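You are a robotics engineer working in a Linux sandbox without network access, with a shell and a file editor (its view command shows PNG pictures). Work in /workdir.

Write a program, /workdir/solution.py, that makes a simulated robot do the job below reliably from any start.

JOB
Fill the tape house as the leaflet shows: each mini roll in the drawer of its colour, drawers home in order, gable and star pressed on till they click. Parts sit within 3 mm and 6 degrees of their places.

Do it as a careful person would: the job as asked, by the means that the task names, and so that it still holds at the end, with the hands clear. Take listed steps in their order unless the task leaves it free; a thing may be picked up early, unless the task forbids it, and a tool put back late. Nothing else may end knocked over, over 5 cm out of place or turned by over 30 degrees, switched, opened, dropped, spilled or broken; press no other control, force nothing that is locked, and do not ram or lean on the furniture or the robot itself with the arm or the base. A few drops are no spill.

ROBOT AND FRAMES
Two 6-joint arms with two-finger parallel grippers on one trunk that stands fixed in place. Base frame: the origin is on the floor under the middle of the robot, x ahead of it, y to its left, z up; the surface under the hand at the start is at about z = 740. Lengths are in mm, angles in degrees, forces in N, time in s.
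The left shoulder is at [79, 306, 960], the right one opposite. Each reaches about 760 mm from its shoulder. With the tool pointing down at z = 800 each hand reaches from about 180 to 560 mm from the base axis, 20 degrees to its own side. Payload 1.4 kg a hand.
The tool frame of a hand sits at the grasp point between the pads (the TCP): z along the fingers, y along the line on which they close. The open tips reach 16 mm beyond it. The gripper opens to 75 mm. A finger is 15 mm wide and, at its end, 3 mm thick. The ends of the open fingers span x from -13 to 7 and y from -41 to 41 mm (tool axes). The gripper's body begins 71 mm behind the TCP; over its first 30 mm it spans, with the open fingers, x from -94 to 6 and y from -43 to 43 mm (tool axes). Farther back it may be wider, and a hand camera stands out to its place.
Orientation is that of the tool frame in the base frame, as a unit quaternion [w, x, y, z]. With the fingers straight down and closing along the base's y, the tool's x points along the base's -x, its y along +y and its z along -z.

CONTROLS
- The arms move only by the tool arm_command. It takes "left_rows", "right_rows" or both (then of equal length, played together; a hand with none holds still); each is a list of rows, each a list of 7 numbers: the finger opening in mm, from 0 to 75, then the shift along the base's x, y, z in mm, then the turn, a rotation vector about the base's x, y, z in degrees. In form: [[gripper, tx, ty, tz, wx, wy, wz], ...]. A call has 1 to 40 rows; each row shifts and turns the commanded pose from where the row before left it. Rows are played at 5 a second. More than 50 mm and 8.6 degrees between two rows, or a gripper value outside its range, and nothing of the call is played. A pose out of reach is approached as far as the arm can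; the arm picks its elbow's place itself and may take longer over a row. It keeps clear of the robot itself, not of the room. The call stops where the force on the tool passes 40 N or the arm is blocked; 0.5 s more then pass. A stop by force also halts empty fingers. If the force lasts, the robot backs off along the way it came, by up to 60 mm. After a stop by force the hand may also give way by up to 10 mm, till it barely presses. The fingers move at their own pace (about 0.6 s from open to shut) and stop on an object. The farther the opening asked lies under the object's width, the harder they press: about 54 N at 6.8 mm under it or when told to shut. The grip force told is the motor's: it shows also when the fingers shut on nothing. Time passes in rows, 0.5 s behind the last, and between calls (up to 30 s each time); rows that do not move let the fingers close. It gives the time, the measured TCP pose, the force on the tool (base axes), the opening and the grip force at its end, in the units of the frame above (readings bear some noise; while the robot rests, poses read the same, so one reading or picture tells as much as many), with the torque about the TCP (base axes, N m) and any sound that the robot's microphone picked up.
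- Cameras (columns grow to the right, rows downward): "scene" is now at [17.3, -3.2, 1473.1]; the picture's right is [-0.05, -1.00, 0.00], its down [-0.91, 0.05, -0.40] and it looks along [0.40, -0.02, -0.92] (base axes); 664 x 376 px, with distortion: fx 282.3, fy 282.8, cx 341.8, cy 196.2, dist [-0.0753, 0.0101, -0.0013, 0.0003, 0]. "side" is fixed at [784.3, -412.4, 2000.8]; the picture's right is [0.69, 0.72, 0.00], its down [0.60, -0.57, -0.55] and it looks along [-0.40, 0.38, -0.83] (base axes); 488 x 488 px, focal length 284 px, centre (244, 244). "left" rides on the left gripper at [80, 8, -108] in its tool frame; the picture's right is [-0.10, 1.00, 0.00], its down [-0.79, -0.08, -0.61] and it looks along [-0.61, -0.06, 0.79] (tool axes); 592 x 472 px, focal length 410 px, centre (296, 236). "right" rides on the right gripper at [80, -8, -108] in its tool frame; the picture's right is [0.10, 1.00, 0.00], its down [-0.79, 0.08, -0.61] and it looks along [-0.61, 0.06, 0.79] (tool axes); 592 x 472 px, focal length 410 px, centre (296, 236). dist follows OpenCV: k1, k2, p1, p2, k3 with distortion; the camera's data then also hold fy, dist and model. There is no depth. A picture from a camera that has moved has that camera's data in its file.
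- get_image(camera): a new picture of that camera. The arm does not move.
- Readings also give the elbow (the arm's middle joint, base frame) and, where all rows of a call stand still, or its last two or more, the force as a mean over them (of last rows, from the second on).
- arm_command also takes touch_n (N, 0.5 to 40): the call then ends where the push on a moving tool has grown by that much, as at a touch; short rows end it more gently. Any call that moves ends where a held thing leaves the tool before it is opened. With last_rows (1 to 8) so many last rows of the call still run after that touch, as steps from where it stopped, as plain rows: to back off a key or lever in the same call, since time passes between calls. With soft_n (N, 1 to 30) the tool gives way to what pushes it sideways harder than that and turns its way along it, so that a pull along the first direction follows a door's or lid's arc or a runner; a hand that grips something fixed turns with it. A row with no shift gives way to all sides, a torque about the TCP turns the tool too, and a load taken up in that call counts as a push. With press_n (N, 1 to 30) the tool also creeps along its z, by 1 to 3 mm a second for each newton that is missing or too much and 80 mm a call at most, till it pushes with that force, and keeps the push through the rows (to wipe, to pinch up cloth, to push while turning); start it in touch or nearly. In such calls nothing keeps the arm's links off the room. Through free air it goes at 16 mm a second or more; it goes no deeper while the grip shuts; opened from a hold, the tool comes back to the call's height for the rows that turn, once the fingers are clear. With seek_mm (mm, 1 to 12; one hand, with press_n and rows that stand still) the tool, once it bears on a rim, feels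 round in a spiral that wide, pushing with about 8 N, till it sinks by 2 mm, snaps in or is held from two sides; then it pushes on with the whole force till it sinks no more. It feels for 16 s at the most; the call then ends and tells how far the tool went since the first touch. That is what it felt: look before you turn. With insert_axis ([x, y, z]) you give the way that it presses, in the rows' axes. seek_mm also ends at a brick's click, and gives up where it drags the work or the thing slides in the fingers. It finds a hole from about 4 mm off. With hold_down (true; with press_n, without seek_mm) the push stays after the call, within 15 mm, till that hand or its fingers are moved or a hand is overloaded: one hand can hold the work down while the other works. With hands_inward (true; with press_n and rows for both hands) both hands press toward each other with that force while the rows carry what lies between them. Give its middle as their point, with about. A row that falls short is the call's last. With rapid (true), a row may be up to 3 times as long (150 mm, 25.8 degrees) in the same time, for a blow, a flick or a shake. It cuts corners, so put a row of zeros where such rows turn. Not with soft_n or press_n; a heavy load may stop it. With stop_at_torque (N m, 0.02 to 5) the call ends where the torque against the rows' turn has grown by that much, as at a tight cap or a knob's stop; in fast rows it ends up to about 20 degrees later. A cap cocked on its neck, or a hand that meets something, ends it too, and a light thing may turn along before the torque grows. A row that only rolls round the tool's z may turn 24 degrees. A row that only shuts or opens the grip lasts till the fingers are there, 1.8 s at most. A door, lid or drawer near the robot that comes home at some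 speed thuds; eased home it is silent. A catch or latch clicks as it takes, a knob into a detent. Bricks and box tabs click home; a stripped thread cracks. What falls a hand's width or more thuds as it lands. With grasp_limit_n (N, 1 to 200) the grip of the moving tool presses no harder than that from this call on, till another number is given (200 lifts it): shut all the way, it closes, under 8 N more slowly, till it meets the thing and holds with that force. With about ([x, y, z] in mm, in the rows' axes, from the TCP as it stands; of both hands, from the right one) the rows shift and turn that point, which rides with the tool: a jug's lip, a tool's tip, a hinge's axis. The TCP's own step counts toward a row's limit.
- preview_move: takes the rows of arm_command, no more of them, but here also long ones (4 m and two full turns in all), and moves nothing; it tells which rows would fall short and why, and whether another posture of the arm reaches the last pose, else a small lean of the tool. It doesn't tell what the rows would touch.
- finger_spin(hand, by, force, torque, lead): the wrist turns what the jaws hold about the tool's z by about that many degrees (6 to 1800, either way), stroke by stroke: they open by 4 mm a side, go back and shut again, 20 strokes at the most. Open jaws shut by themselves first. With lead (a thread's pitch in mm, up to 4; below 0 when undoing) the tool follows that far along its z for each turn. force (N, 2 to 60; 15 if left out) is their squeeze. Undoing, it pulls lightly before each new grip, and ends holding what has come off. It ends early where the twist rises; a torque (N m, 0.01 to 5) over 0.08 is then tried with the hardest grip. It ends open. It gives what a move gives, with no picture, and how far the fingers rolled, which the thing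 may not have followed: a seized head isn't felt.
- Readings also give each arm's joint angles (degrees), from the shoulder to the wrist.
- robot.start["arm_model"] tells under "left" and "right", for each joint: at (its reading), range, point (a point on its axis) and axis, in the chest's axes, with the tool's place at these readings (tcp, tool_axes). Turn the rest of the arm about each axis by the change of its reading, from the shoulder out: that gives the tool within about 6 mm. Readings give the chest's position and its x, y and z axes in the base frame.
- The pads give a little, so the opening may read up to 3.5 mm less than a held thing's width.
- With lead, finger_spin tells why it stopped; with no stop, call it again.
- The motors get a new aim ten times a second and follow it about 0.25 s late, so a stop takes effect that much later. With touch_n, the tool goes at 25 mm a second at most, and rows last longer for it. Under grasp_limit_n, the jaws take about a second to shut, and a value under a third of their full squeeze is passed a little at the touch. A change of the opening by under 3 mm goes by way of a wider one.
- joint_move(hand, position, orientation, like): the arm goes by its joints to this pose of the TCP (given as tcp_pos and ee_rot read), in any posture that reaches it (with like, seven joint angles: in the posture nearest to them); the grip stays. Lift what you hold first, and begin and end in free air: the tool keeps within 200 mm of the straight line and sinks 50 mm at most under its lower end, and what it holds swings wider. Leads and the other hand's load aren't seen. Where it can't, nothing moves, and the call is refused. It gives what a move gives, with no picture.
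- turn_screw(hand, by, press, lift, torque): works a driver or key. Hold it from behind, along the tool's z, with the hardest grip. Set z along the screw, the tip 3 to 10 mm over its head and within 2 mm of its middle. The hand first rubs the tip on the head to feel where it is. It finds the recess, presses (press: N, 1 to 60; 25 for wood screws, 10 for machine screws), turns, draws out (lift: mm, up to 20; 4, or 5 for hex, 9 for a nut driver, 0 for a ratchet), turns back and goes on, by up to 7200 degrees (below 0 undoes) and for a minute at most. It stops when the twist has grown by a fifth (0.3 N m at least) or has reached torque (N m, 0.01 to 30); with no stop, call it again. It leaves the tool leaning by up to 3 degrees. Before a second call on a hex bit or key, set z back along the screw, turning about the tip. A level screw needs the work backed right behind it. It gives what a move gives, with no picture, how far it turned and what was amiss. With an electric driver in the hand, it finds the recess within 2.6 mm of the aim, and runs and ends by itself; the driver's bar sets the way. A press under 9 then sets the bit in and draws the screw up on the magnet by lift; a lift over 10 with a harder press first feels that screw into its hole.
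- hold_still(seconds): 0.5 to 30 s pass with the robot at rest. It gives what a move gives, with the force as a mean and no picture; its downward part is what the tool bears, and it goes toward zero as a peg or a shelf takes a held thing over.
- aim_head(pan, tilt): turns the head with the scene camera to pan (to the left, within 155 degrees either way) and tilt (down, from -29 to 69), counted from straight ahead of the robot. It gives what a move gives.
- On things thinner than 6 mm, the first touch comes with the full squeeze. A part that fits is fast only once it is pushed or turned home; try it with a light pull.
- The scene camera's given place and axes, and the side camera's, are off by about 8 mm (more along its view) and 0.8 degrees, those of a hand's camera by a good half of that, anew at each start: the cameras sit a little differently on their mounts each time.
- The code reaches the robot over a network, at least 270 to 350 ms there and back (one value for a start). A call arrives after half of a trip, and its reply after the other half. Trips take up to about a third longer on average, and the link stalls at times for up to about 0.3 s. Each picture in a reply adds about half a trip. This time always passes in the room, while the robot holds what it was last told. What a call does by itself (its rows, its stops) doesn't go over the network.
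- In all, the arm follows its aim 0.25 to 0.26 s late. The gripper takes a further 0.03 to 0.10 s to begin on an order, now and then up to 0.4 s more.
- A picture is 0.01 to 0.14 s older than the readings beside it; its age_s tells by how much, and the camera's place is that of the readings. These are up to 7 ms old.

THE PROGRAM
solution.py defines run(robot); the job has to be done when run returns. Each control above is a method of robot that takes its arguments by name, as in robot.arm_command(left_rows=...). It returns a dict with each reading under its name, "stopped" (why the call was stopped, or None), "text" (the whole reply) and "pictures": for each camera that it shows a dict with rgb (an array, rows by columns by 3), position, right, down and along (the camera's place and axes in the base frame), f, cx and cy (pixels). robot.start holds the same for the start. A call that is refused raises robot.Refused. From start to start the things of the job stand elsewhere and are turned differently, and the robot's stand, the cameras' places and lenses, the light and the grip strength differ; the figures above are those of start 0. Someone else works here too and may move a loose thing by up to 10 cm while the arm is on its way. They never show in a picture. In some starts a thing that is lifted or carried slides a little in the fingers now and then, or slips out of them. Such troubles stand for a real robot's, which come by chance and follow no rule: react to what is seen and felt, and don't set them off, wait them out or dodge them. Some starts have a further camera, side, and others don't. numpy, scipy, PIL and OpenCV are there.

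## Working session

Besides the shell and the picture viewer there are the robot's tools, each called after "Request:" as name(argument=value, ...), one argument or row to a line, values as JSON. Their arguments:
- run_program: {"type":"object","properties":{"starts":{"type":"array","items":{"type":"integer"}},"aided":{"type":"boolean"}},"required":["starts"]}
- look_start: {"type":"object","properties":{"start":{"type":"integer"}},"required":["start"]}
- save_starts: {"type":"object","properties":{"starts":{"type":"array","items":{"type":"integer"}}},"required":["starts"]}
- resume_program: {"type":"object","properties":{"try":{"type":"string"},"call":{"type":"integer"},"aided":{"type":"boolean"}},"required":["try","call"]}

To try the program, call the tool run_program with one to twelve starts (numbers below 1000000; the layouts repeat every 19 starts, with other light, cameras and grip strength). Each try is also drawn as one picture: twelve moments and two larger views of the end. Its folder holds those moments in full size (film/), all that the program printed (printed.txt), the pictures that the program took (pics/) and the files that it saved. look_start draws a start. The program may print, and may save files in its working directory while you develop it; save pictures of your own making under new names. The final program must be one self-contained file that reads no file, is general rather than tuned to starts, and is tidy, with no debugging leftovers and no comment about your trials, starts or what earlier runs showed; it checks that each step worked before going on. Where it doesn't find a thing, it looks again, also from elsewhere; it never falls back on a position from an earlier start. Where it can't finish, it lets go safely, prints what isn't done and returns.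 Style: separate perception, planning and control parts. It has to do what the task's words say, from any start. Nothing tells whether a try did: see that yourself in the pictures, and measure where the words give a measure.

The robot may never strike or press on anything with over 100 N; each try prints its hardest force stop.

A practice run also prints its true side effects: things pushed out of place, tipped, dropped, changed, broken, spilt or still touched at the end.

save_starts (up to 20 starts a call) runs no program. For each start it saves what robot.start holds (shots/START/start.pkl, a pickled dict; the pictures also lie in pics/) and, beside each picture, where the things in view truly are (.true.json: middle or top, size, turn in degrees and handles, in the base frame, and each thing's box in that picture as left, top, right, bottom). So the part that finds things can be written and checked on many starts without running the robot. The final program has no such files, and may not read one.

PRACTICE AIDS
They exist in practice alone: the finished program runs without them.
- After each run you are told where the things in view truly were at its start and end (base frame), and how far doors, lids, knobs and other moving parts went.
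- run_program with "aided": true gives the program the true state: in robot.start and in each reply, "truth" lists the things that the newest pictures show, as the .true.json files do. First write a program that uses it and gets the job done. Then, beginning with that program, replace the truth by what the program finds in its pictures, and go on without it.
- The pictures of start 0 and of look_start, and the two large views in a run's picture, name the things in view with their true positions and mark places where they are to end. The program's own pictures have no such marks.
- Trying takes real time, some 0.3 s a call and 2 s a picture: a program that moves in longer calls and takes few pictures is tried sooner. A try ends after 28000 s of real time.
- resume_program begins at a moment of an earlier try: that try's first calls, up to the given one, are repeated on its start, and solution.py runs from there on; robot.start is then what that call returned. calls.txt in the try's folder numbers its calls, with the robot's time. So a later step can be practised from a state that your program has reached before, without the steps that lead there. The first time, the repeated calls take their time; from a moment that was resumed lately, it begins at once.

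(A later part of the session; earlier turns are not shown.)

View /workdir/v/a.png

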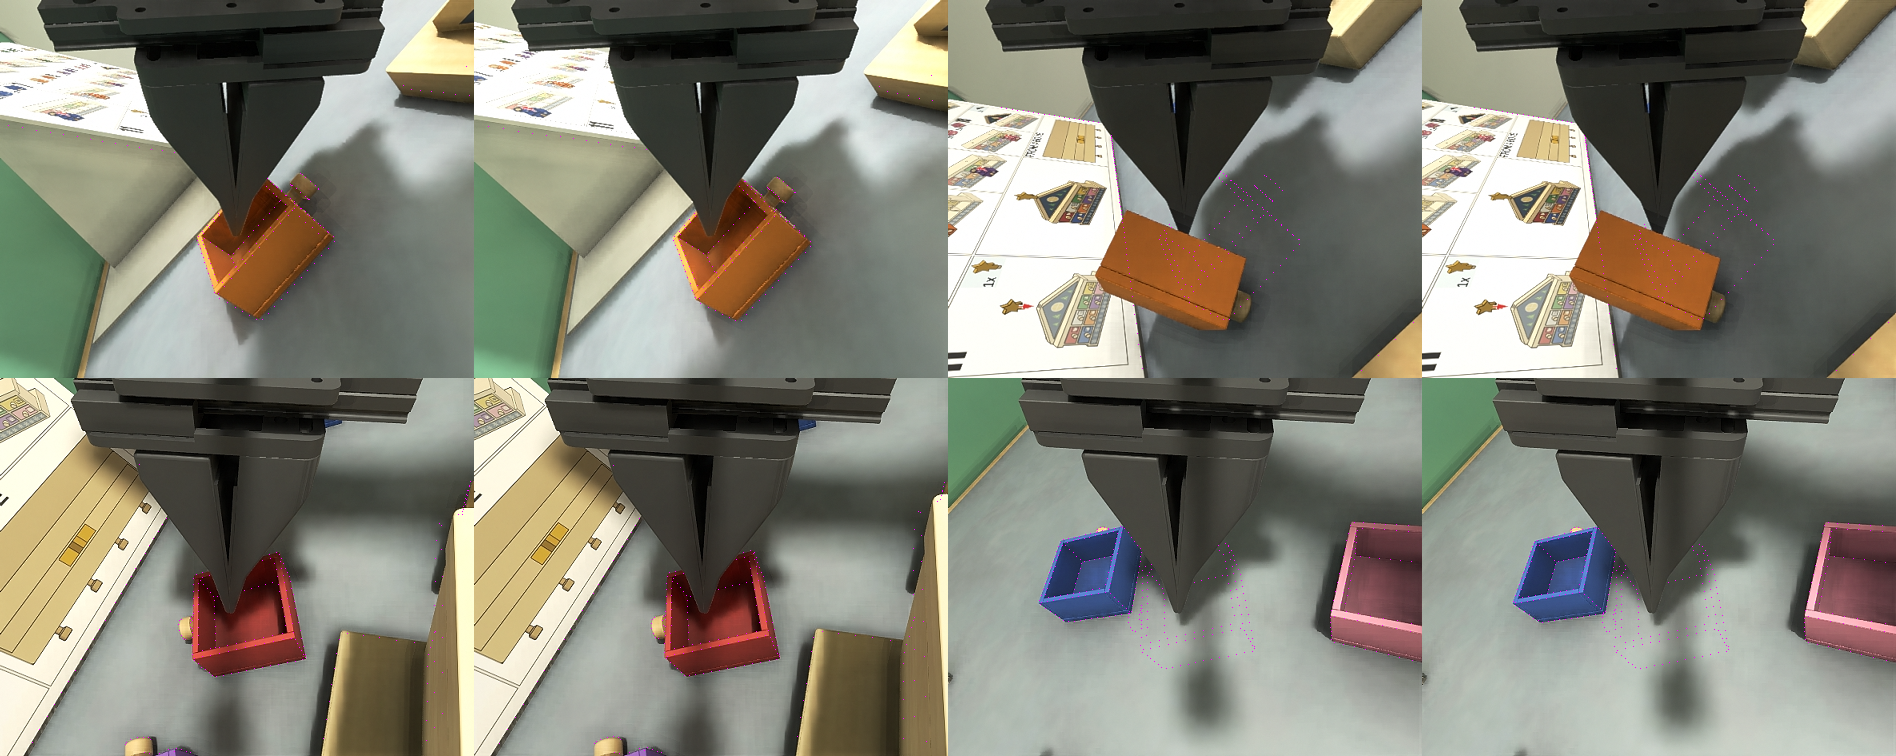

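```bash
cd /workdir
for s in 13 17; do echo == $s; grep -v "^  " runs/014_start$s/notes.txt | cut -c1-170 | head -50; done; cat dev/mock.py | head -80
```

```text
== 13
[44 82] fetch white drawer
[44 82] make_way gable's rest
[44 82] carry_out purple drawer Move(left c17 w48 tilt0 -> [350. 475.] yaw0 [])
[44 82] pick left purple drawer Grasp(w48 tilt0)
[47 94]    see purple drawer 0.74/1.00 m0
[48 97]    str err [-0.3 -0.1 -0.6 -0.2  0.1 -0.2] w68.2
[49 97]    see purple drawer 0.71/1.00 m0
[49 97] clasp left purple drawer Grasp(w48 tilt0)
[51 101]    str err [-0.3 -0.1 -1.7 -0.   0.1 -0. ] w47.4
[52 101]    see purple drawer 0.72/0.92 m0 [ 0.5 -0.   0.1  0.  -0.4  0. ]
[52 101] set_down left
[54 103]    see purple drawer 0.70/0.90 m0 [ 0.5 -0.1  0.1  0.  -0.5  0. ]
[55 105]    str err [-0.7 -0.8  1.3 -0.2  0.1 -0.1] w47.4
[55 105] release left 68.0
[57 108]    str err [ 0.6  0.3 -1.6 -0.1  0.2 -0. ] w67.7
[58 108]    see purple drawer 0.73/1.00 m0
[58 108] carry_out yellow drawer Move(left c36 w48 tilt0 -> [450. 525.] yaw0 [])
[58 108] pick left yellow drawer Grasp(w48 tilt0)
[60 114]    see yellow drawer 0.70/1.00 m0
[61 116]    str err [-0.9 -1.6 -0.3 -0.2  0.3 -0.2] w67.7
[62 116]    see yellow drawer 0.66/1.00 m0
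[62 116] clasp left yellow drawer Grasp(w48 tilt0)
[64 120]    str err [-2.2 -0.2 -2.4 -0.1  0.4  0. ] w47.9
[65 120]    see yellow drawer 0.69/0.98 m0 [ 0.1 -0.   0.3  0.  -0.3 -0.1]
[65 120] set_down left
[67 125]    see yellow drawer 0.73/0.99 m0 [ 0.2 -0.   0.3 -0.  -0.5 -0.1]
[68 127]    str err [-1.5 -0.2  0.6 -0.2  0.1  0.1] w47.9
[68 127] release left 68.0
[70 130]    str err [-1.7 -1.5 -0.9 -0.   0.   0. ] w67.8
[71 130]    see yellow drawer 0.75/1.00 m0
[71 130] make_way gable's rest
[71 130] slide gable's rest Move(left c367 w0 tilt30 -> [515. 440.] yaw-62 [])
[74 138] !! the gable's rest does not show where it should
[74 138]    see gable's rest None m5
[74 138] find gable's rest
[76 143] fetch white drawer
[76 143] make_way gable's rest
[76 143] slide gable's rest Move(left c363 w0 tilt30 -> [514. 440.] yaw-62 [])
[79 152] !! the gable's rest does not show where it should
[79 152]    see gable's rest None m5
[79 152] find gable's rest
[81 156] fetch white drawer
[81 156] make_way gable's rest
[81 156] slide gable's rest Move(left c363 w0 tilt30 -> [514. 440.] yaw-62 [])
[84 164] !! the gable's rest does not show where it should
[84 164]    see gable's rest None m5
[84 164] Traceback (most recent call last):
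<run_path>.Trouble: the gable's rest does not show where it should

== 17
[30 51] fetch orange drawer
[30 51] make_way house
[30 51] carry_out pink roll Move(right c28 w35 tilt0 -> [ 400. -175.] yaw0 [])
[30 51] pick right pink roll Grasp(w35 tilt0)
[33 63]    see pink roll 0.56/1.00 m0
[34 65]    str err [ 0.8  1.5 -0.6  0.1 -0.   0.3] w54.8
[35 65]    see pink roll 0.56/1.00 m0
[36 67]    nudge [ 1.3  1.6 -1.8] -> [-2.8 -3.  -1.1] J [1, 4, 5, 6]
[37 67]    see pink roll 0.60/1.00 m0
[37 67] clasp right pink roll Grasp(w35 tilt0)
[39 71]    str err [-0.8 -0.3 -2.3 -0.3 -0.1  0.2] w33.6
[40 71]    see pink roll 0.55/0.92 m0 [-0.  -0.2  0.1 -0.4  0.  -0. ]
[40 71] set_down right
[42 75]    see pink roll 0.54/0.92 m0 [-0.1 -0.3  0.2 -0.6  0.  -0. ]
[43 77]    str err [ 0.4  2.2  0.6  0.3 -0.2  0.2] w33.6
[43 77] release right 55.0
[45 80]    str err [ 0.7 -0.7 -1.  -0.   0.1 -0.2] w55.5
[46 80]    see pink roll 0.56/1.00 m0
[46 80] carry_out white drawer Move(left c41 w48 tilt0 -> [300. 225.] yaw0 [])
[46 80] pick left white drawer Grasp(w48 tilt0)
[49 90]    see white drawer 0.57/1.00 m0
[50 92]    str err [-2.1 -0.8  0.1  0.2  0.2  0.3] w68.1
[51 92]    see white drawer 0.60/1.00 m0
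[52 94]    nudge [-2.2 -0.8 -0.7] -> [-0.9  0.2 -1.7] J [5, 6]
[53 94]    see white drawer 0.62/1.00 m0
[53 94] clasp left white drawer Grasp(w48 tilt0)
[55 99]    str err [ 0.9 -0.9 -1.1  0.1  0.1 -0.1] w47.6
[56 99]    see white drawer 0.58/0.96 m0 [-0.9 -0.1 -0.2  0.1 -0.3  0. ]
[56 99] set_down left
[58 104]    see white drawer 0.68/0.96 m0 [-1.  -0.1  0.1  0.1 -0.3  0.1]
[59 106]    str err [-1.  -0.1  1.1 -0.   0.3  0. ] w47.6
[59 106] release left 68.0
[61 109]    str err [-0.3  0.   0.5  0.   0.  -0.1] w67.7
[62 109]    see white drawer 0.66/1.00 m0
[62 109] carry_out blue roll Move(right c18 w35 tilt0 -> [ 475. -175.] yaw0 [])
[62 109] pick right blue roll Grasp(w35 tilt0)
[65 117]    see blue roll 0.66/1.00 m0
[66 120]    str err [-0.6 -0.1  0.1  0.2  0.1  0.2] w55.5
[67 120]    see blue roll 0.63/1.00 m0
[67 120] clasp right blue roll Grasp(w35 tilt0)
[69 124]    str err [-0.5 -0.4 -1.  -0.1  0.2  0.1] w33.1
[70 124]    see blue roll 0.54/0.93 m0 [-0.  -0.6 -0.  -0.2 -0.   0. ]
[70 124] set_down right
[72 127]    see blue roll 0.55/0.93 m0 [ 0.  -0.7 -0.1 -0.3 -0.1  0. ]
[73 129]    str err [ 0.7 -0.   0.2  0.2 -0.1  0.1] w33.1
[73 129] release right 55.0
[75 132]    str err [ 0.5  0.7  0.2  0.3 -0.2 -0. ] w55.1
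[76 132]    see blue roll 0.50/1.00 m0
[76 132] make_way house
[76 132] slide house Move(left c15 w56 tilt15 -> [404.  32.] yaw11 [])
# planning-level mock: python3 mock.py exp.py layouts... [-v] [-j seed]
import sys,glob,pickle,os,time,traceback,types
os.environ['OPENBLAS_NUM_THREADS']='1'
import numpy as np
def source(L):
    for p in('014','010','009','008'):
        f='/workdir/runs/%s_start%d/world.pkl'%(p,L)
        if os.path.exists(f): return f
SRC=''.join(open(f).read()+'\n\n' for f in sorted(glob.glob('/workdir/dev/src/*.py')))+open('/workdir/dev/rec.py').read()
def build(L,exp,verbose=False,seed=0):
    G={'__name__':'m'};src=SRC+open('/workdir/dev/'+exp).read();open('/tmp/mock_src%d.py'%os.getpid(),'w').write(src)
    exec(compile(src,'/tmp/mock_src%d.py'%os.getpid(),'exec'),G);g=types.SimpleNamespace(**G)
    T,F,rims=pickle.load(open(source(L),'rb'));LOG=G['LOG']=[]
    def note(*a):
        if str(a[0]).startswith('   '): return
        LOG.append(' '.join(map(str,a)))
        if verbose: print('%.0f'%time.process_time(),LOG[-1])
    G['note']=note;G['print']=note;G['dump']=lambda*a:0
    A=g.Arm;rng=np.random.default_rng(seed)
    def init(s,robot,name,world):
        g.ArmModel.__init__(s,name,np.array([0,0,960.]),world.estimate);s.world=world;s.load=s.grasp=None;s.grip=0;s.pending=0;s.robot=robot;s.force=np.zeros(3)
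        if not seed: world.estimate.mean[s.slot]=F[len(world.arms)]
        s.read(s.chain.solve(g.upright(*s.chain.shoulder[:2],1010.,0)@g.shift(200.)@g.FINGERS_DOWN),0);s.aim=s.joints;world.arms.append(s)
    def follow(s,tools,speed=200,grip=None,**o):
        q=s.solve(tools)
        if g.slack(q).min()<0: raise g.Trouble('MOCK limit %s'%q[g.slack(q).argmin()])
        s.read(q[-1],s.opening if grip is None else grip);s.aim=s.joints;return {'text':'click','stopped':None}
    def set_grip(s,grip,**o): s.opening=grip or s.pending;s.pending=0
    def look(s,*w):
        for t in s.world.things: t.sighting=types.SimpleNamespace(support=1,share=1);t.missed=0
    A.__init__,A.follow,A.set_grip,A.look=init,follow,set_grip,look
    A.check_aim=lambda *a:0
    A.play=lambda s,*a,**k:{'text':'click','stopped':None}
    cl=G['clasp']
    def clasp(arm,thing,grasp,*a): arm.pending=grasp.width;cl(arm,thing,grasp,*a)
    G['clasp']=clasp
    SH={'drawer':g.DRAWER,'roll':g.ROLL,'house':g.HOUSE,'gable':g.GABLE,'star':g.STAR,'holder':g.HOLDER,'block':g.BLOCK,'leaflet':g.LEAFLET}
    def survey(W):
        G['WW']=W;W.rims=rims;kit={};TT=list(T)
        if L==17: TT.append(('drawer',g.upright(801,296,740,61)@g.shift(6),2,'purple',0))
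        common=g.shift(*rng.normal(size=2)*5*bool(seed))
        for n,P,seen,c,_ in TT:
            t=W.create(SH[n]);t.seen=seen;t.put_on_table(common@P@g.upright(*rng.normal(size=2)*2*bool(seed),0,rng.normal()*2*bool(seed)),g.sliding(1,1));t.name=n
            if t.shape in g.SMALL: t.name=None;t.tints=[] if isinstance(c,str) or c is None else [c];t.name=c if isinstance(c,str) else t.colour;kit[t.shape,t.name]=t
            else: kit[t.shape]=t
        for sh in g.SMALL:   # old dumps: repair colours
            ts=[t for t in W.of(sh) if kit.get((sh,t.name)) is not t or t.name is None];cs=[c for c in g.COLOURS if (sh,c) not in kit]
            for t,c in zip(ts,cs): t.name=c;kit[sh,c]=t
        for st,p,seat in g.STANDS.values(): kit[p].put(kit[st],seat,g.floating(.1,.1))
        if g.LEAFLET not in kit: note('no leaflet')
        return kit
    G['survey']=survey
    return G
def one(a):
    L,exp,v,seed=a;t=time.process_time();G=build(L,exp,v,seed);err=''
    try: G['main'](types.SimpleNamespace(Refused=KeyError))
    except G['Trouble'] as e: err='TROUBLE '+str(e)
    except Exception: err=traceback.format_exc()[-700:]
    import top,cv2;cv2.imwrite('/tmp/top%d.png'%L,top.top(G,G['WW'],title='L%d %s'%(L,err[:70])))
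    log=G['LOG'];cnt=lambda w:sum(l.startswith(w) for l in log)
    return 'L%d/%d cpu%.0f carry%d slide%d stow%d !!%d %s %s'%(L,seed,time.process_time()-t,cnt('carry_out'),cnt('slide'),cnt('enter'),cnt('!!'),err,[l for l in log if l.startswith(('Not done','!!'))][-1:] if not err else '')
if __name__=='__main__':
    a=sys.argv[2:];v='-v' in a;seed=int(a[a.index('-j')+1]) if '-j' in a else 0
    Ls=[int(x) for x in (a[:a.index('-j')] if '-j' in a else a) if x.isdigit()] or range(19)
    if v: [print(one((L,sys.argv[1],v,seed))) for L in Ls]
    else:
        from multiprocessing import Pool
        for r in Pool(2).imap(one,[(L,sys.argv[1],v,seed) for L in Ls]): print(r,flush=True)
```

```bash
cd /workdir; grep -v "^\[[0-9 ]*\]    \(str\|nudge\)" runs/014_start17/notes.txt | cut -c1-170 | sed -n '40,75p'; cd dev; SC=0.8 COLS=4 python3 sh1.py ../runs/014_start13 73 >/dev/null; cp ../v/a.png ../v/b.png; python3 sg.py ../runs/014_start13 73 | tail -12
```

```text
[83 153] release left 75.0
[87 156]    see house 0.61/0.63 m0
[87 156] carry_out orange drawer Move(left c109 w60 tilt40 -> [450. 225.] yaw-90 [])
[87 156] pick left orange drawer Grasp(w60 tilt40)
[89 162]    see orange drawer 0.59/1.00 m0
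[91 164]    see orange drawer 0.55/1.00 m0
[93 167]    see orange drawer 0.54/1.00 m0
[95 169]    see orange drawer 0.41/1.00 m0
[98 171] !! the orange drawer does not show where it should
[98 171]    see orange drawer None m7
[98 171] find orange drawer
[100 176] fetch orange drawer
[100 176] carry_out orange drawer Move(left c105 w60 tilt40 -> [450. 225.] yaw-90 [])
[100 176] pick left orange drawer Grasp(w60 tilt40)
[103 179] !! the orange drawer does not show where it should
[103 179]    see orange drawer None m7
[103 179] find orange drawer
[106 189] fetch orange drawer
[106 189] carry_out orange drawer Move(left c107 w60 tilt40 -> [525. 400.] yaw0 [])
[106 189] pick left orange drawer Grasp(w60 tilt40)
[110 198] !! the orange drawer does not show where it should
[110 198]    see orange drawer None m7
[110 198] Traceback (most recent call last):
  File "solution.py", line 2427, in run
    try: main(REC)
         ~~~~^^^^^
  File "solution.py", line 2467, in main
    J=Job(W);dump(W,'world.pkl');J.persist(J.gather);J.persist(J.bring_house)
                                 ~~~~~~~~~^^^^^^^^^^
  File "solution.py", line 2393, in persist
    return step(*arguments)
  File "solution.py", line 2336, in gather
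    self.clear(thing)
    ~~~~~~~~~~^^^^^^^
  File "solution.py", line 2286, in clear
    carry_out(thing, required(plan_clearing(self.world, thing, [self.work_zone(), *shunned]), f"move the {thing}"))
73 gable at [ 89. -66. 124.] n72 share0.33 sup0.67 bal0.40 moved [ 0.   1.8 -0.3 -0.  -0.   0.1] sd [0.6 0.6 0.7 0.1 0.2 0.1]
73 leaflet at [-236.  -16.  243.] n27 share0.19 sup0.66 bal0.60 moved [ 1.5  0.1  1.8 -0.1 -0.2 -0.3] sd [0.7 1.2 0.6 0.1 0.1 0.2]
73 drawer at [ 60. -16. 285.] n141 share0.95 sup0.44 bal0.35 moved [-0.3  0.8  0.  -0.   0.1  0. ] sd [0.5 0.4 0.5 0.1 0.1 0.3]
73 drawer at [ 61. -16. 286.] n140 share0.95 sup0.58 bal0.47 moved [ 0.5  1.8 -0.8 -0.   0.1 -0.3] sd [4.  4.  0.5 0.1 0.1 4. ]
```

View /workdir/v/b.png

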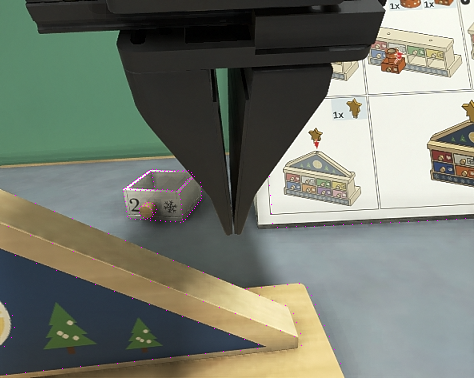

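```bash
cd /workdir/dev; SC=1.3 COLS=3 CROP="(100,60,500,400)" python3 sh1.py ../runs/014_start17 93 95 98 >/dev/null; python3 sg.py ../runs/014_start17 98 | tail -8;  grep "^\[\(9[0-9]\|88\|89\) " ../runs/014_start17/notes.txt
```

```text
98 leaflet at [-96.   8. 200.] n36 share0.25 sup0.39 bal0.00 moved [-0.1  0.  -0.4  0.1  0.  -0. ] sd [0.7 0.6 0.4 0.1 0.1 0.1]
98 drawer at [ -7. -13. 138.] n108 share1.00 sup0.39 bal0.41 moved [ 0.1  0.3 -0.2 -0.1  0.   0. ] sd [0.3 0.4 0.3 0.1 0.1 0.2]
98 drawer at [ -7. -13. 138.] n108 share1.00 sup0.40 bal0.39 moved [ 0.1  0.8 -0.3 -0.1  0.   0.1] sd [4.  4.  0.3 0.1 0.1 4. ]
98 gable's rest at [204. -33. 116.] n19 share0.12 sup0.38 bal0.36 moved [-0.1  1.6  0.6  0.1  0.1 -0. ] sd [0.7 0.6 0.5 0.1 0.1 0.1]
98 drawer at [211.   1. 262.] n18 share0.12 sup0.69 bal0.51 moved [-0.  -0.1 -0.   0.   0.  -0. ] sd [0.7 0.6 0.5 0.1 0.1 0.4]
98 drawer at [ -8. -13. 138.] n109 share1.00 sup0.34 bal0.29 moved [ 3.  -0.6 -0.2  0.   0.1  1.8] sd [11.6  1.8  0.3  0.1  0.1  5. ]
98 drawer at [ -6. -16. 122.] n109 share1.00 sup0.14 bal0.06 moved [-57.    7.1   0.6  -0.   -0.1  -4.2] sd [15.2  3.5  0.4  0.1  0.1  5. ]
[89 162]    see orange drawer 0.59/1.00 m0
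[90 164]    nudge [-1.8 -3.7  4.1] -> [-3.4  2.5 -5.4] J [1, 5, 6]
[91 164]    see orange drawer 0.55/1.00 m0
[92 167]    str err [-0.5  1.7 -2.6  0.   0.5  0. ] w74.8
[93 167]    see orange drawer 0.54/1.00 m0
[94 169]    str err [-2.1  1.6 -1.5  0.4  0.7  0.1] w74.8
[95 169]    see orange drawer 0.41/1.00 m0
[96 171]    nudge [-1.8  1.6 -2. ] -> [-2.4  1.7 -4. ] J [4, 6]
[98 171] !! the orange drawer does not show where it should
[98 171]    see orange drawer None m7
[98 171] find orange drawerTraceback (most recent call last):
  File "/workdir/dev/sh1.py", line 15, in <module>
    lib.tile(ims,min(len(ims),int(os.environ.get('COLS',2))))
    ~~~~~~~~^^^^^^^^^^^^^^^^^^^^^^^^^^^^^^^^^^^^^^^^^^^^^^^^^
  File "/workdir/dev/lib.py", line 30, in tile
    cv2.imwrite(name,np.vstack([np.hstack(ims[j:j+cols]) for j in range(0,len(ims),cols)]))
    ~~~~~~~~~~~^^^^^^^^^^^^^^^^^^^^^^^^^^^^^^^^^^^^^^^^^^^^^^^^^^^^^^^^^^^^^^^^^^^^^^^^^^^^
cv2.error: OpenCV(4.12.0) :-1: error: (-5:Bad argument) in function 'imwrite'
> Overload resolution failed:
>  - img data type = object is not supported
>  - Expected Ptr<cv::UMat> for argument 'img'
```

View /workdir/v/a.png

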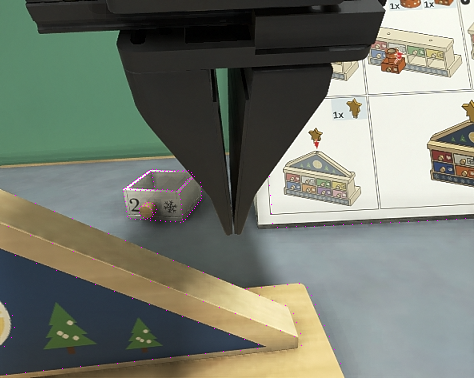

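```bash
cd /workdir/dev; sed -n 1,185p src/40_vision.py
```

```text
# =============================================================================
# Perception: edges in a hand camera's picture, matched with the shapes
# =============================================================================

def edge_grain(slope_x, slope_y):
    """How clearly edges run in which direction, as vectors at twice their normals' angle."""
    xx, yy, xy = (np.einsum("ijk,ijk->ij", a, b)
                  for a, b in ((slope_x, slope_x), (slope_y, slope_y), (slope_x, slope_y)))
    strength = xx + yy + CLEAR_EDGE ** 2
    return np.dstack([(xx - yy) / strength, 2 * xy / strength])


def blurred(image, width):
    return cv2.GaussianBlur(image, (0, 0), width)


def doubled(normals):
    return np.c_[normals[:, 0] ** 2 - normals[:, 1] ** 2, 2 * normals[:, 0] * normals[:, 1]]


def slopes(image):
    return cv2.Scharr(image, -1, 1, 0, scale=1 / 32), cv2.Scharr(image, -1, 0, 1, scale=1 / 32)


CLEAR_EDGE = 0.03
EDGE_NOISE = 1.2
TONE_MIX = np.array([[0.4, 0.45, 0.15], [1.0, -1.0, 0.0], [-0.5, -0.5, 1.0]], np.float32)


def camera_of(data):
    return pose(data["position"], np.array([data["right"], data["down"], data["along"]]).T)


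class Picture:
    """A hand camera's picture. Poses given to it are in the camera's frame."""

    def __init__(self, data):
        self.rgb = np.ascontiguousarray(data["rgb"])
        self.focal = data["f"]
        self.centre = np.array([data["cx"], data["cy"]]) - 0.5
        self.size = np.array(self.rgb.shape[1::-1])
        self.tone = cv2.transform(cv2.log(blurred(self.rgb.astype(np.float32), 0.7) + 20), TONE_MIX)
        self.slopes = slopes(self.tone)

    def grains(self):
        """The edge grain, blurred much and little."""
        grain = edge_grain(*self.slopes)
        return blurred(grain, 2.0), blurred(grain, 0.6)

    def pixels(self, points):
        return points[..., :2] / np.maximum(points[..., 2:], 1.0) * self.focal + self.centre

    def at(self, image, pixels):
        return cv2.remap(image, pixels[None].astype(np.float32), None, cv2.INTER_LINEAR)[0]

    def sees(self, points, screens):
        """Which points lie in the picture, behind none of the screens (shapes with poses)."""
        pixels = self.pixels(points)
        seen = (points[:, 2] > 20) & (pixels > 3).all(axis=1) & (pixels < self.size - 4).all(axis=1)
        for shape, place in screens:
            centre = carry(place, shape.solids.centre)
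            share = (points @ centre / (points ** 2).sum(axis=1)).clip(0, 1)
            near = seen & (np.linalg.norm(points * share[:, None] - centre, axis=1) < shape.solids.radius)
            if near.any():
                back = inverse(place)
                seen[near] = ~shape.solids.hides(carry(back, points[near]), back[:3, 3])
        return seen

    def lines(self, points, directions):
        """For edge points: their pixels, their normals, and how much of their length shows."""
        pixels = self.pixels(points)
        along = self.pixels(points + 0.1 * directions) - pixels
        length = np.linalg.norm(along, axis=1) + 1e-9
        return pixels, np.c_[-along[:, 1], along[:, 0]] / length[:, None], 10 * length * points[:, 2] / self.focal

    def edge_offsets(self, pixels, normals, reach):
        """The way along each normal to the likeliest edge, and that edge's clarity from 0 to 1."""
        steps = np.linspace(-reach - 1, reach + 1, 4 * math.ceil(reach) + 5)
        spots = (pixels[:, None] + steps[:, None] * normals[:, None]).astype(np.float32)
        slope_x, slope_y = (cv2.remap(s, spots, None, cv2.INTER_CUBIC) for s in self.slopes)
        nx, ny = normals.T[:, :, None, None].astype(np.float32)
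        across = np.sqrt(((slope_x * nx + slope_y * ny) ** 2).sum(axis=2))
        along = np.sqrt(((slope_y * nx - slope_x * ny) ** 2).sum(axis=2))[:, 1:-1]
        middle = across[:, 1:-1]
        peak = (middle >= across[:, :-2]) & (middle > across[:, 2:]) & (middle > 1.5 * along)
        clarity = peak * middle ** 2 / (middle ** 2 + (0.7 * CLEAR_EDGE) ** 2)
        rows = np.arange(len(pixels))
        best = (clarity * np.exp(-0.5 * (steps[1:-1] / (0.6 * reach)) ** 2)).argmax(axis=1)
        before, top, after = (across[rows, best + k] for k in range(3))
        refinement = ((after - before) / np.maximum(2 * top - before - after, 1e-9)).clip(-1, 1)
        return steps[best + 1] + refinement * (steps[1] - steps[0]) / 2, clarity[rows, best]

    def contrast(self, channel, high, low, hidden):
        """For each row of point pairs, how plainly a channel is higher at the one than at the other."""
        values, clear = [], True
        for points in (high, low):
            pixels = self.pixels(points).astype(np.float32)
            values.append(cv2.remap(channel, pixels, None, cv2.INTER_LINEAR))
            clear &= (cv2.remap(1 - hidden, pixels, None, cv2.INTER_NEAREST) > 0) & (points[..., 2] > 50)
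        return (clear * (((values[0] - values[1]) / 0.25).clip(0, 1) - 0.4)).sum(axis=1)

    def silhouettes(self, screens, grow):
        mask = np.zeros(self.rgb.shape[:2], np.uint8)
        for shape, place in screens:
            for corners in shape.bulk.corners:
                points = carry(place, corners)
                if (points[:, 2] > 5).all():
                    cv2.fillConvexPoly(mask, cv2.convexHull(self.pixels(points).astype(np.int32)), 1)
        return cv2.dilate(mask, np.ones((2 * grow + 1,) * 2, np.uint8))


class Sighting:
    """A shape fitted to a picture's edges, starting from a guess with a 6 x 6 spread.

    Support is the share of its edges that were found; balance is the same for its worst direction.
    """

    def __init__(self, picture, shape, guess, spread, screens):
        self.picture, self.shape, self.screens = picture, shape, screens
        self.guess = self.pose = guess
        self.spread = spread + 1e-6 * np.eye(6)
        self.information, self.pull = np.zeros((6, 6)), np.zeros(6)
        self.weights = np.zeros(0)
        self.support = self.evidence = self.balance = 0.0
        self.distance = np.linalg.norm(carry(guess, shape.solids.centre))
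        self.coarseness = max(1.0, 0.4 * picture.focal / self.distance)
        self.find_shown()
        if len(self.shown) >= 16:
            self.search()
            self.refine()

    def project(self, chosen):
        points = carry(self.pose, self.shape.points[chosen])
        return points, *self.picture.lines(points, self.shape.directions[chosen] @ self.pose[:3, :3].T)

    def find_shown(self):
        """Notes which edge points show, and what share they are of those that face the camera."""
        points, _, _, length = self.project(slice(None))
        facing = (length > 0.25) & ~self.shape.solids.hides(self.shape.points, inverse(self.pose)[:3, 3])
        self.shown = np.flatnonzero(facing)[self.picture.sees(points[facing], self.screens)]
        self.share = len(self.shown) / max(1, facing.sum())

    def rates(self, chosen, points, normals):
        """Pixels along each normal for a unit step of the shape in its own frame."""
        slope = np.c_[normals, -(normals * points[:, :2]).sum(axis=1) / points[:, 2]]
        slope = slope * self.picture.focal / points[:, 2:] @ self.pose[:3, :3]
        return np.c_[slope, np.radians(np.cross(self.shape.points[chosen], slope))]

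    def search(self):
        """Tries poses all over the spread, where that is wider than an edge's reach."""
        chosen = self.shown[::max(1, len(self.shown) // 90)]
        points, pixels, normals, _ = self.project(chosen)
        root = np.linalg.cholesky(self.spread)
        moves = np.stack([self.rates(chosen, points, np.tile(axis, (len(chosen), 1))) @ root for axis in np.eye(2)], 1)
        width = np.sqrt((moves ** 2).sum(axis=(1, 2)).mean())
        if width < 1.2:
            return
        dice = np.random.default_rng(0)
        tries = np.vstack([np.zeros(6), 1.3 * dice.normal(size=(int(min(4000, 150 + 40 * width ** 2)), 6))])
        moves, pixels, wanted = (np.float32(a) for a in (moves.reshape(-1, 6).T, pixels, doubled(normals).ravel()))
        coarse, fine = self.picture.grains
        for grain, scatter in ((coarse, 0.5), (coarse, 0.3), (fine, 0.2), (fine, 0.1), (fine, 0.0)):
            spots = pixels + (np.float32(tries) @ moves).reshape(len(tries), -1, 2)
            fits = cv2.remap(grain, spots, None, cv2.INTER_LINEAR).reshape(len(tries), -1) @ wanted / len(chosen)
            best = tries[np.argsort(0.002 * (tries ** 2).sum(axis=1) - fits)[:12]]
            tries = np.vstack([best, np.repeat(best, 20, axis=0) + scatter * dice.normal(size=(240, 6))])
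        self.pose = self.pose @ from_step(root @ best[0])

    def refine(self):
        stiffness = np.linalg.inv(self.spread)
        coarseness = self.coarseness
        for reach in (3.5, 3.0, 2.5, 2.0, 2.0):
            if reach in (3.5, 2.5):
                self.find_shown()
                if len(self.shown) < 16:
                    self.support = self.evidence = 0.0
                    return
            points, pixels, normals, _ = self.project(self.shown)
            offsets, clarity = self.picture.edge_offsets(pixels, normals, reach * coarseness)
            self.weights = clarity / (1 + (offsets / (0.5 * reach * coarseness)) ** 2) ** 2
            rates = self.rates(self.shown, points, normals) / coarseness
            self.information = rates.T @ (rates * self.weights[:, None])
            self.pull = rates.T @ (self.weights * offsets / coarseness)
            strayed = to_step(inverse(self.guess) @ self.pose)
```

```bash
cd /workdir/dev; sed -n 185,215p src/40_vision.py; grep -n "crop" lib.py; SC=1.2 COLS=2 python3 sh1.py ../runs/014_start17 93 98 >/dev/null
```

```text
            strayed = to_step(inverse(self.guess) @ self.pose)
            step = np.linalg.solve(self.information + stiffness, self.pull - stiffness @ strayed)
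            self.pose = self.pose @ from_step(step)
            self.pull -= self.information @ step
        self.support, self.evidence = self.weights.mean(), self.weights.sum()
        possible = rates[:, :2].T @ rates[:, :2] + 0.1 * np.eye(2)
        self.balance = np.linalg.eigvals(np.linalg.solve(possible, self.information[:2, :2])).real.min()

    def measurement(self, guess):
        """As a linear measurement of the step from a guess: its rates, its value and its noise."""
        values, vectors = np.linalg.eigh(self.information)
        roots, vectors = np.sqrt(values[values > 1e-3]), vectors[:, values > 1e-3].T
        rates = roots[:, None] * vectors
        value = rates @ to_step(inverse(guess) @ self.pose) + vectors @ self.pull / roots
        floor = np.repeat([0.15, 10.0 / self.shape.solids.radius], 3)
        return rates, value, EDGE_NOISE ** 2 * np.eye(len(roots)) + rates * floor ** 2 @ rates.T

    def knob_votes(self):
        """How well a drawer's knob shows on each of its four sides, from the present front on."""
        votes = np.zeros(4)
        knob = DRAWER.points[:, 0] < -25
        for k, place in enumerate(self.pose @ turn("z", 90.0 * np.arange(4))):
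            points = carry(place, DRAWER.points[knob])
            pixels, normals, length = self.picture.lines(points, DRAWER.directions[knob] @ place[:3, :3].T)
            shown = self.picture.sees(points, [*self.screens, (DRAWER, place)]) & (length > 0.25)
            if shown.sum() > 3:
                offsets, clarity = self.picture.edge_offsets(pixels[shown], normals[shown], 2 * self.coarseness)
                votes[k] = (clarity / (1 + (offsets / self.coarseness) ** 2) ** 2 - 0.25).sum()
        return votes

    def colour(self):
19:def draw(pic,items,sc=2,crop=None,screens=()):
24:    if crop: im=im[int(crop[2]*sc):int(crop[3]*sc),int(crop[0]*sc):int(crop[1]*sc)]
```

View /workdir/v/a.png

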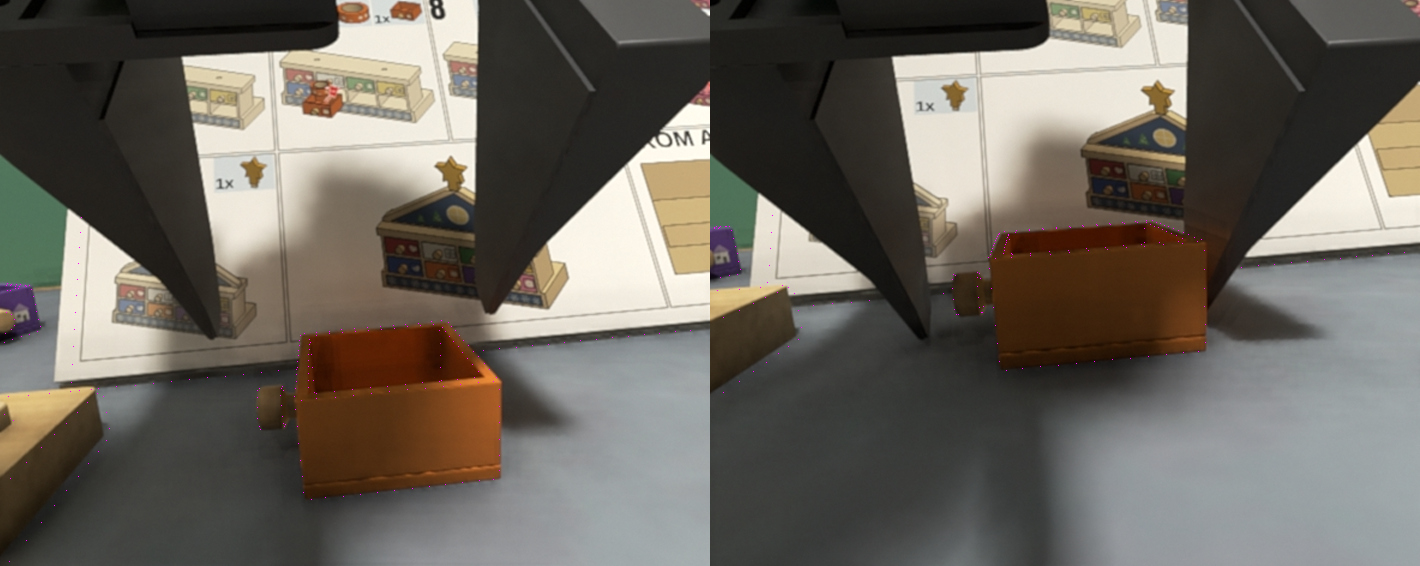

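```bash
cd /workdir/dev; cat > /tmp/p.py <<'E'
from ed import *
sub('50','''        if sighting.support < (least - 0.05 if plain else least) or lopsided:''','''        if sighting.support < (least - 0.12 if plain or thing.root in self.arms else least) or lopsided:''')
sub('75','''        unseen = [thing for thing in things if thing.sighting is None]''','''        unseen = [thing for thing in things if not arm.world.shows(thing)]''')
sub('50','''    def sought_as(self, thing):''','''    def shows(self, thing):
        """Whether the last picture showed a thing, or else the part that stands in it."""
        return any(member.sighting for member in (self.family(thing) if thing.shape in (HOLDER, BLOCK) else [thing]))

    def sought_as(self, thing):''')
E
python3 /tmp/p.py 2>&1 || PYTHONPATH=. python3 /tmp/p.py; sed -i "s/cnt('slide'),cnt('enter')/100*sum(l.startswith('slide') and ' w0 ' in l and ('drawer' in l[:22] or 'roll' in l[:22]) for l in log)+cnt('slide'),cnt('enter')/" mock.py; time python3 mock.py e12.py
```

```text
Traceback (most recent call last):
  File "/tmp/p.py", line 1, in <module>
    from ed import *
ModuleNotFoundError: No module named 'ed'
L0/0 cpu4 carry2 slide1 stow0 !!0  []
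L1/0 cpu10 carry7 slide304 stow0 !!0  []
L2/0 cpu6 carry5 slide203 stow0 !!0  []
L3/0 cpu0 carry0 slide0 stow0 !!0 Traceback (most recent call last):
  File "/workdir/dev/mock.py", line 56, in one
    try: G['main'](types.SimpleNamespace(Refused=KeyError))
         ~~~~~~~~~^^^^^^^^^^^^^^^^^^^^^^^^^^^^^^^^^^^^^^^^^
  File "/tmp/mock_src4581.py", line 2471, in main
    J=Job(W);dump(W,'world.pkl');J.persist(J.gather);J.persist(J.bring_house)
  File "/tmp/mock_src4581.py", line 2279, in __init__
    self.kit = survey(world)
               ~~~~~~^^^^^^^
  File "/workdir/dev/mock.py", line 43, in survey
    t=W.create(SH[n]);t.seen=seen;t.put_on_table(common@P@g.upright(*rng.normal(size=2)*2*bool(seed),0,rng.normal()*2*bool(seed)),g.sliding(1,1));t.name=n
               ~~^^^
KeyError: "gable's rest"
 
L4/0 cpu7 carry3 slide3 stow0 !!0  []
L5/0 cpu8 carry6 slide102 stow0 !!0  []
L6/0 cpu6 carry4 slide102 stow0 !!0  []
L7/0 cpu0 carry0 slide0 stow0 !!0 Traceback (most recent call last):
  File "/workdir/dev/mock.py", line 56, in one
    try: G['main'](types.SimpleNamespace(Refused=KeyError))
         ~~~~~~~~~^^^^^^^^^^^^^^^^^^^^^^^^^^^^^^^^^^^^^^^^^
  File "/tmp/mock_src4581.py", line 2471, in main
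    J=Job(W);dump(W,'world.pkl');J.persist(J.gather);J.persist(J.bring_house)
  File "/tmp/mock_src4581.py", line 2279, in __init__
    self.kit = survey(world)
               ~~~~~~^^^^^^^
  File "/workdir/dev/mock.py", line 43, in survey
    t=W.create(SH[n]);t.seen=seen;t.put_on_table(common@P@g.upright(*rng.normal(size=2)*2*bool(seed),0,rng.normal()*2*bool(seed)),g.sliding(1,1));t.name=n
               ~~^^^
KeyError: "star's block"
 
L8/0 cpu11 carry9 slide204 stow0 !!0  []
L9/0 cpu11 carry4 slide204 stow0 !!0  []
L10/0 cpu5 carry3 slide2 stow0 !!0  []
L11/0 cpu4 carry3 slide1 stow0 !!0  []
L12/0 cpu13 carry5 slide305 stow0 !!0  []
L13/0 cpu1 carry0 slide0 stow0 !!0 Traceback (most recent call last):
  File "/workdir/dev/mock.py", line 56, in one
    try: G['main'](types.SimpleNamespace(Refused=KeyError))
         ~~~~~~~~~^^^^^^^^^^^^^^^^^^^^^^^^^^^^^^^^^^^^^^^^^
  File "/tmp/mock_src4580.py", line 2471, in main
    J=Job(W);dump(W,'world.pkl');J.persist(J.gather);J.persist(J.bring_house)
  File "/tmp/mock_src4580.py", line 2279, in __init__
    self.kit = survey(world)
               ~~~~~~^^^^^^^
  File "/workdir/dev/mock.py", line 43, in survey
    t=W.create(SH[n]);t.seen=seen;t.put_on_table(common@P@g.upright(*rng.normal(size=2)*2*bool(seed),0,rng.normal()*2*bool(seed)),g.sliding(1,1));t.name=n
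               ~~^^^
KeyError: "gable's rest"
 
L14/0 cpu5 carry4 slide1 stow0 !!0  []
L15/0 cpu18 carry7 slide306 stow0 !!0  []
L16/0 cpu3 carry2 slide1 stow0 !!0  []
L17/0 cpu0 carry0 slide0 stow0 !!0 Traceback (most recent call last):
  File "/workdir/dev/mock.py", line 56, in one
    try: G['main'](types.SimpleNamespace(Refused=KeyError))
         ~~~~~~~~~^^^^^^^^^^^^^^^^^^^^^^^^^^^^^^^^^^^^^^^^^
  File "/tmp/mock_src4581.py", line 2471, in main
    J=Job(W);dump(W,'world.pkl');J.persist(J.gather);J.persist(J.bring_house)
  File "/tmp/mock_src4581.py", line 2279, in __init__
    self.kit = survey(world)
               ~~~~~~^^^^^^^
  File "/workdir/dev/mock.py", line 43, in survey
    t=W.create(SH[n]);t.seen=seen;t.put_on_table(common@P@g.upright(*rng.normal(size=2)*2*bool(seed),0,rng.normal()*2*bool(seed)),g.sliding(1,1));t.name=n
               ~~^^^
KeyError: "star's block"
 
L18/0 cpu3 carry1 slide1 stow0 !!0  []
real	1m3.265s
user	1m54.640s
sys	0m2.305s
```

```bash
cd /workdir/dev; sed -i "s/'leaflet':g.LEAFLET}/'leaflet':g.LEAFLET,\"gable's rest\":g.HOLDER,\"star's block\":g.BLOCK}/" mock.py; cat > e <<'E'
#!/bin/sh
# apply an edit script from stdin
cd /workdir/dev; (echo "from ed import *"; cat) | python3 -
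E
chmod +x e; sed -i 's/^NC=2/NC=3/' e11.py; sh mk.sh e11.py; grep -c "def shows" ../solution.py
```

```text
1
```

Request:
run_program(
  starts=[0,14,16,18],
  aided=true,
)

```text
start 0: the program ran to its end; ended at 289 s after 157 calls; force stops 0; side effects: none; picture: runs/015_start0/film.png
truly, at the start (base frame, mm): plywood house middle [416.0, -197.0, 787.0], turned -172.0 degrees; little drawer middle [561.0, -436.0, 753.0], turned 163.0 degrees; mini roll middle [573.0, 64.0, 747.0], turned -144.0 degrees; little drawer middle [443.0, -83.0, 753.0], turned 162.0 degrees; mini roll middle [592.0, -512.0, 747.0], turned -65.0 degrees; little drawer middle [550.0, -354.0, 753.0], turned -2.0 degrees; mini roll middle [357.0, -62.0, 747.0], turned -58.0 degrees; little drawer middle [479.0, 152.0, 753.0], turned -55.0 degrees; mini roll middle [359.0, 8.0, 747.0], turned -136.0 degrees; little drawer middle [377.0, -381.0, 753.0], turned 93.0 degrees; mini roll middle [668.0, -73.0, 747.0], turned -14.0 degrees; little drawer middle [404.0, 308.0, 753.0], turned 84.0 degrees; mini roll middle [553.0, 388.0, 747.0], turned -67.0 degrees; little drawer middle [677.0, 403.0, 753.0], turned 53.0 degrees; mini roll middle [318.0, -548.0, 747.0], turned -20.0 degrees; little drawer middle [461.0, -329.0, 753.0], turned -165.0 degrees
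truly, at the end (base frame, mm): plywood house middle [473.0, 8.0, 787.0], turned -92.0 degrees; little drawer middle [319.0, 13.0, 753.0], turned -95.0 degrees; mini roll middle [325.0, 13.0, 751.0], turned 176.0 degrees; little drawer middle [260.0, -404.0, 753.0], turned -31.0 degrees; mini roll middle [592.0, -512.0, 747.0], turned -65.0 degrees; little drawer middle [550.0, -354.0, 753.0], turned -2.0 degrees; mini roll middle [367.0, -178.0, 747.0], turned -59.0 degrees; little drawer middle [441.0, 222.0, 753.0], turned -91.0 degrees; mini roll middle [292.0, -175.0, 747.0], turned -135.0 degrees; little drawer middle [377.0, -381.0, 753.0], turned 93.0 degrees; mini roll middle [668.0, -73.0, 747.0], turned -14.0 degrees; little drawer middle [404.0, 308.0, 753.0], turned 84.0 degrees; mini roll middle [553.0, 388.0, 747.0], turned -67.0 degrees; little drawer middle [677.0, 403.0, 753.0], turned 53.0 degrees; mini roll middle [318.0, -548.0, 747.0], turned -20.0 degrees; little drawer middle [461.0, -329.0, 753.0], turned -165.0 degrees
<run_path>.Trouble: the left arm stopped: out of reach
calls 157 t 288.9 cpu 32

start 14: the program ran to its end; ended at 305 s after 178 calls; force stops 0; side effects: none; picture: runs/015_start14/film.png
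truly, at the start (base frame, mm): plywood house middle [538.0, -48.0, 787.0], turned -90.0 degrees; little drawer middle [420.0, -110.0, 753.0], turned 36.0 degrees; mini roll middle [551.0, 116.0, 747.0], turned 116.0 degrees; little drawer middle [499.0, 252.0, 753.0], turned -78.0 degrees; mini roll middle [245.0, -240.0, 747.0], turned 53.0 degrees; little drawer middle [551.0, -453.0, 753.0], turned 159.0 degrees; mini roll middle [656.0, -17.0, 747.0], turned -56.0 degrees; little drawer middle [413.0, 86.0, 753.0], turned 75.0 degrees; mini roll middle [423.0, -19.0, 747.0], turned 145.0 degrees; little drawer middle [462.0, -216.0, 753.0], turned -84.0 degrees; mini roll middle [714.0, -331.0, 747.0], turned -100.0 degrees; little drawer middle [599.0, 468.0, 753.0], turned -110.0 degrees; mini roll middle [443.0, 183.0, 747.0], turned 4.0 degrees; little drawer middle [296.0, 175.0, 753.0], turned -14.0 degrees; mini roll middle [382.0, -489.0, 747.0], turned 134.0 degrees; little drawer middle [570.0, -233.0, 753.0], turned 2.0 degrees
truly, at the end (base frame, mm): plywood house middle [486.0, 21.0, 787.0], turned -90.0 degrees; little drawer middle [335.0, 23.0, 753.0], turned -89.0 degrees; mini roll middle [343.0, 25.0, 751.0], turned 78.0 degrees; little drawer middle [499.0, 252.0, 753.0], turned -78.0 degrees; mini roll middle [245.0, -240.0, 747.0], turned 53.0 degrees; little drawer middle [551.0, -453.0, 753.0], turned 159.0 degrees; mini roll middle [656.0, -17.0, 747.0], turned -56.0 degrees; little drawer middle [299.0, 277.0, 753.0], turned -89.0 degrees; mini roll middle [361.0, -169.0, 747.0], turned 146.0 degrees; little drawer middle [462.0, -216.0, 753.0], turned -84.0 degrees; mini roll middle [714.0, -331.0, 747.0], turned -100.0 degrees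; little drawer middle [599.0, 468.0, 753.0], turned -110.0 degrees; mini roll middle [430.0, 206.0, 747.0], turned 5.0 degrees; little drawer middle [374.0, 353.0, 753.0], turned -89.0 degrees; mini roll middle [382.0, -489.0, 747.0], turned 134.0 degrees; little drawer middle [570.0, -233.0, 753.0], turned 2.0 degrees
<run_path>.Trouble: the left arm stopped: out of reach
calls 178 t 304.5 cpu 29

start 16: the program ran to its end; ended at 439 s after 257 calls; force stops 0; side effects: house chest is still touched; house roll green is still touched; picture: runs/015_start16/film.png
truly, at the start (base frame, mm): plywood house middle [533.0, 36.0, 787.0], turned -90.0 degrees; little drawer middle [421.0, -328.0, 753.0], turned -132.0 degrees; mini roll middle [286.0, 476.0, 747.0], turned -157.0 degrees; little drawer middle [299.0, 142.0, 753.0], turned -161.0 degrees; mini roll middle [433.0, -143.0, 747.0], turned -153.0 degrees; little drawer middle [394.0, -468.0, 753.0], turned -107.0 degrees; mini roll middle [434.0, 137.0, 747.0], turned -175.0 degrees; little drawer middle [661.0, 5.0, 753.0], turned 138.0 degrees; mini roll middle [407.0, 71.0, 747.0], turned -125.0 degrees; little drawer middle [546.0, -438.0, 753.0], turned -167.0 degrees; mini roll middle [680.0, 150.0, 747.0], turned 25.0 degrees; little drawer middle [364.0, 368.0, 753.0], turned -92.0 degrees; mini roll middle [725.0, 265.0, 747.0], turned 125.0 degrees; little drawer middle [475.0, 440.0, 753.0], turned 60.0 degrees; mini roll middle [659.0, -183.0, 747.0], turned 6.0 degrees; little drawer middle [666.0, -263.0, 753.0], turned 158.0 degrees
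truly, at the end (base frame, mm): plywood house middle [581.0, -459.0, 787.0], turned -152.0 degrees; little drawer middle [640.0, -400.0, 808.0], turned -152.0 degrees; little drawer middle [593.0, -425.0, 808.0], turned -152.0 degrees; little drawer middle [383.0, -459.0, 753.0], turned -122.0 degrees; mini roll middle [610.0, -340.0, 782.0], turned 180.0 degrees; little drawer middle [664.0, 3.0, 753.0], turned 143.0 degrees; mini roll middle [462.0, 230.0, 747.0], turned -134.0 degrees; little drawer middle [413.0, -512.0, 753.0], turned 143.0 degrees; mini roll middle [680.0, 150.0, 747.0], turned 25.0 degrees; little drawer middle [364.0, 368.0, 753.0], turned -92.0 degrees; mini roll middle [725.0, 265.0, 747.0], turned 125.0 degrees; little drawer middle [475.0, 440.0, 753.0], turned 60.0 degrees; mini roll middle [713.0, -218.0, 747.0], turned 70.0 degrees; little drawer middle [677.0, -284.0, 753.0], turned 149.0 degrees; mini roll middle [361.0, -201.0, 747.0], turned -10.0 degrees; gable middle [617.0, 410.0, 786.0], turned -88.0 degrees
<run_path>.Trouble: the green roll does not show where it should
calls 257 t 437.9 cpu 42

start 18: the program ran to its end; ended at 548 s after 313 calls; force stops 0; side effects: house drawer green is still touched; picture: runs/015_start18/film.png
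truly, at the start (base frame, mm): plywood house middle [546.0, -79.0, 787.0], turned -68.0 degrees; little drawer middle [401.0, 46.0, 753.0], turned 149.0 degrees; mini roll middle [573.0, 430.0, 747.0], turned 134.0 degrees; little drawer middle [372.0, 138.0, 753.0], turned 3.0 degrees; mini roll middle [405.0, -410.0, 747.0], turned 107.0 degrees; little drawer middle [650.0, -511.0, 753.0], turned 8.0 degrees; mini roll middle [325.0, -12.0, 747.0], turned -33.0 degrees; little drawer middle [561.0, 326.0, 753.0], turned 175.0 degrees; mini roll middle [611.0, 90.0, 747.0], turned 36.0 degrees; little drawer middle [326.0, -363.0, 753.0], turned -56.0 degrees; mini roll middle [506.0, -418.0, 747.0], turned 30.0 degrees; little drawer middle [490.0, 110.0, 753.0], turned 72.0 degrees; mini roll middle [499.0, 441.0, 747.0], turned -126.0 degrees; little drawer middle [284.0, 253.0, 753.0], turned 172.0 degrees; mini roll middle [430.0, -242.0, 747.0], turned -122.0 degrees; little drawer middle [671.0, -378.0, 753.0], turned 149.0 degrees
truly, at the end (base frame, mm): plywood house middle [515.0, 19.0, 787.0], turned -90.0 degrees; little drawer middle [484.0, 99.0, 808.0], turned -90.0 degrees; mini roll middle [488.0, 101.0, 807.0], turned 72.0 degrees; little drawer middle [490.0, 46.0, 808.0], turned -90.0 degrees; little drawer middle [421.0, -8.0, 802.0], turned -101.0 degrees; mini roll middle [426.0, -12.0, 802.0], turned -66.0 degrees; little drawer middle [561.0, 326.0, 753.0], turned 175.0 degrees; mini roll middle [611.0, 90.0, 747.0], turned 36.0 degrees; little drawer middle [326.0, -363.0, 753.0], turned -56.0 degrees; mini roll middle [506.0, -418.0, 747.0], turned 30.0 degrees; little drawer middle [468.0, 249.0, 753.0], turned 0.0 degrees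; mini roll middle [499.0, 441.0, 747.0], turned -126.0 degrees; little drawer middle [284.0, 253.0, 753.0], turned 172.0 degrees; mini roll middle [430.0, -242.0, 747.0], turned -122.0 degrees; little drawer middle [671.0, -378.0, 753.0], turned 149.0 degrees; mini roll middle [475.0, -547.0, 747.0], turned 88.0 degrees
<run_path>.Trouble: the green drawer has caught on the house
calls 313 t 548.0 cpu 46
```

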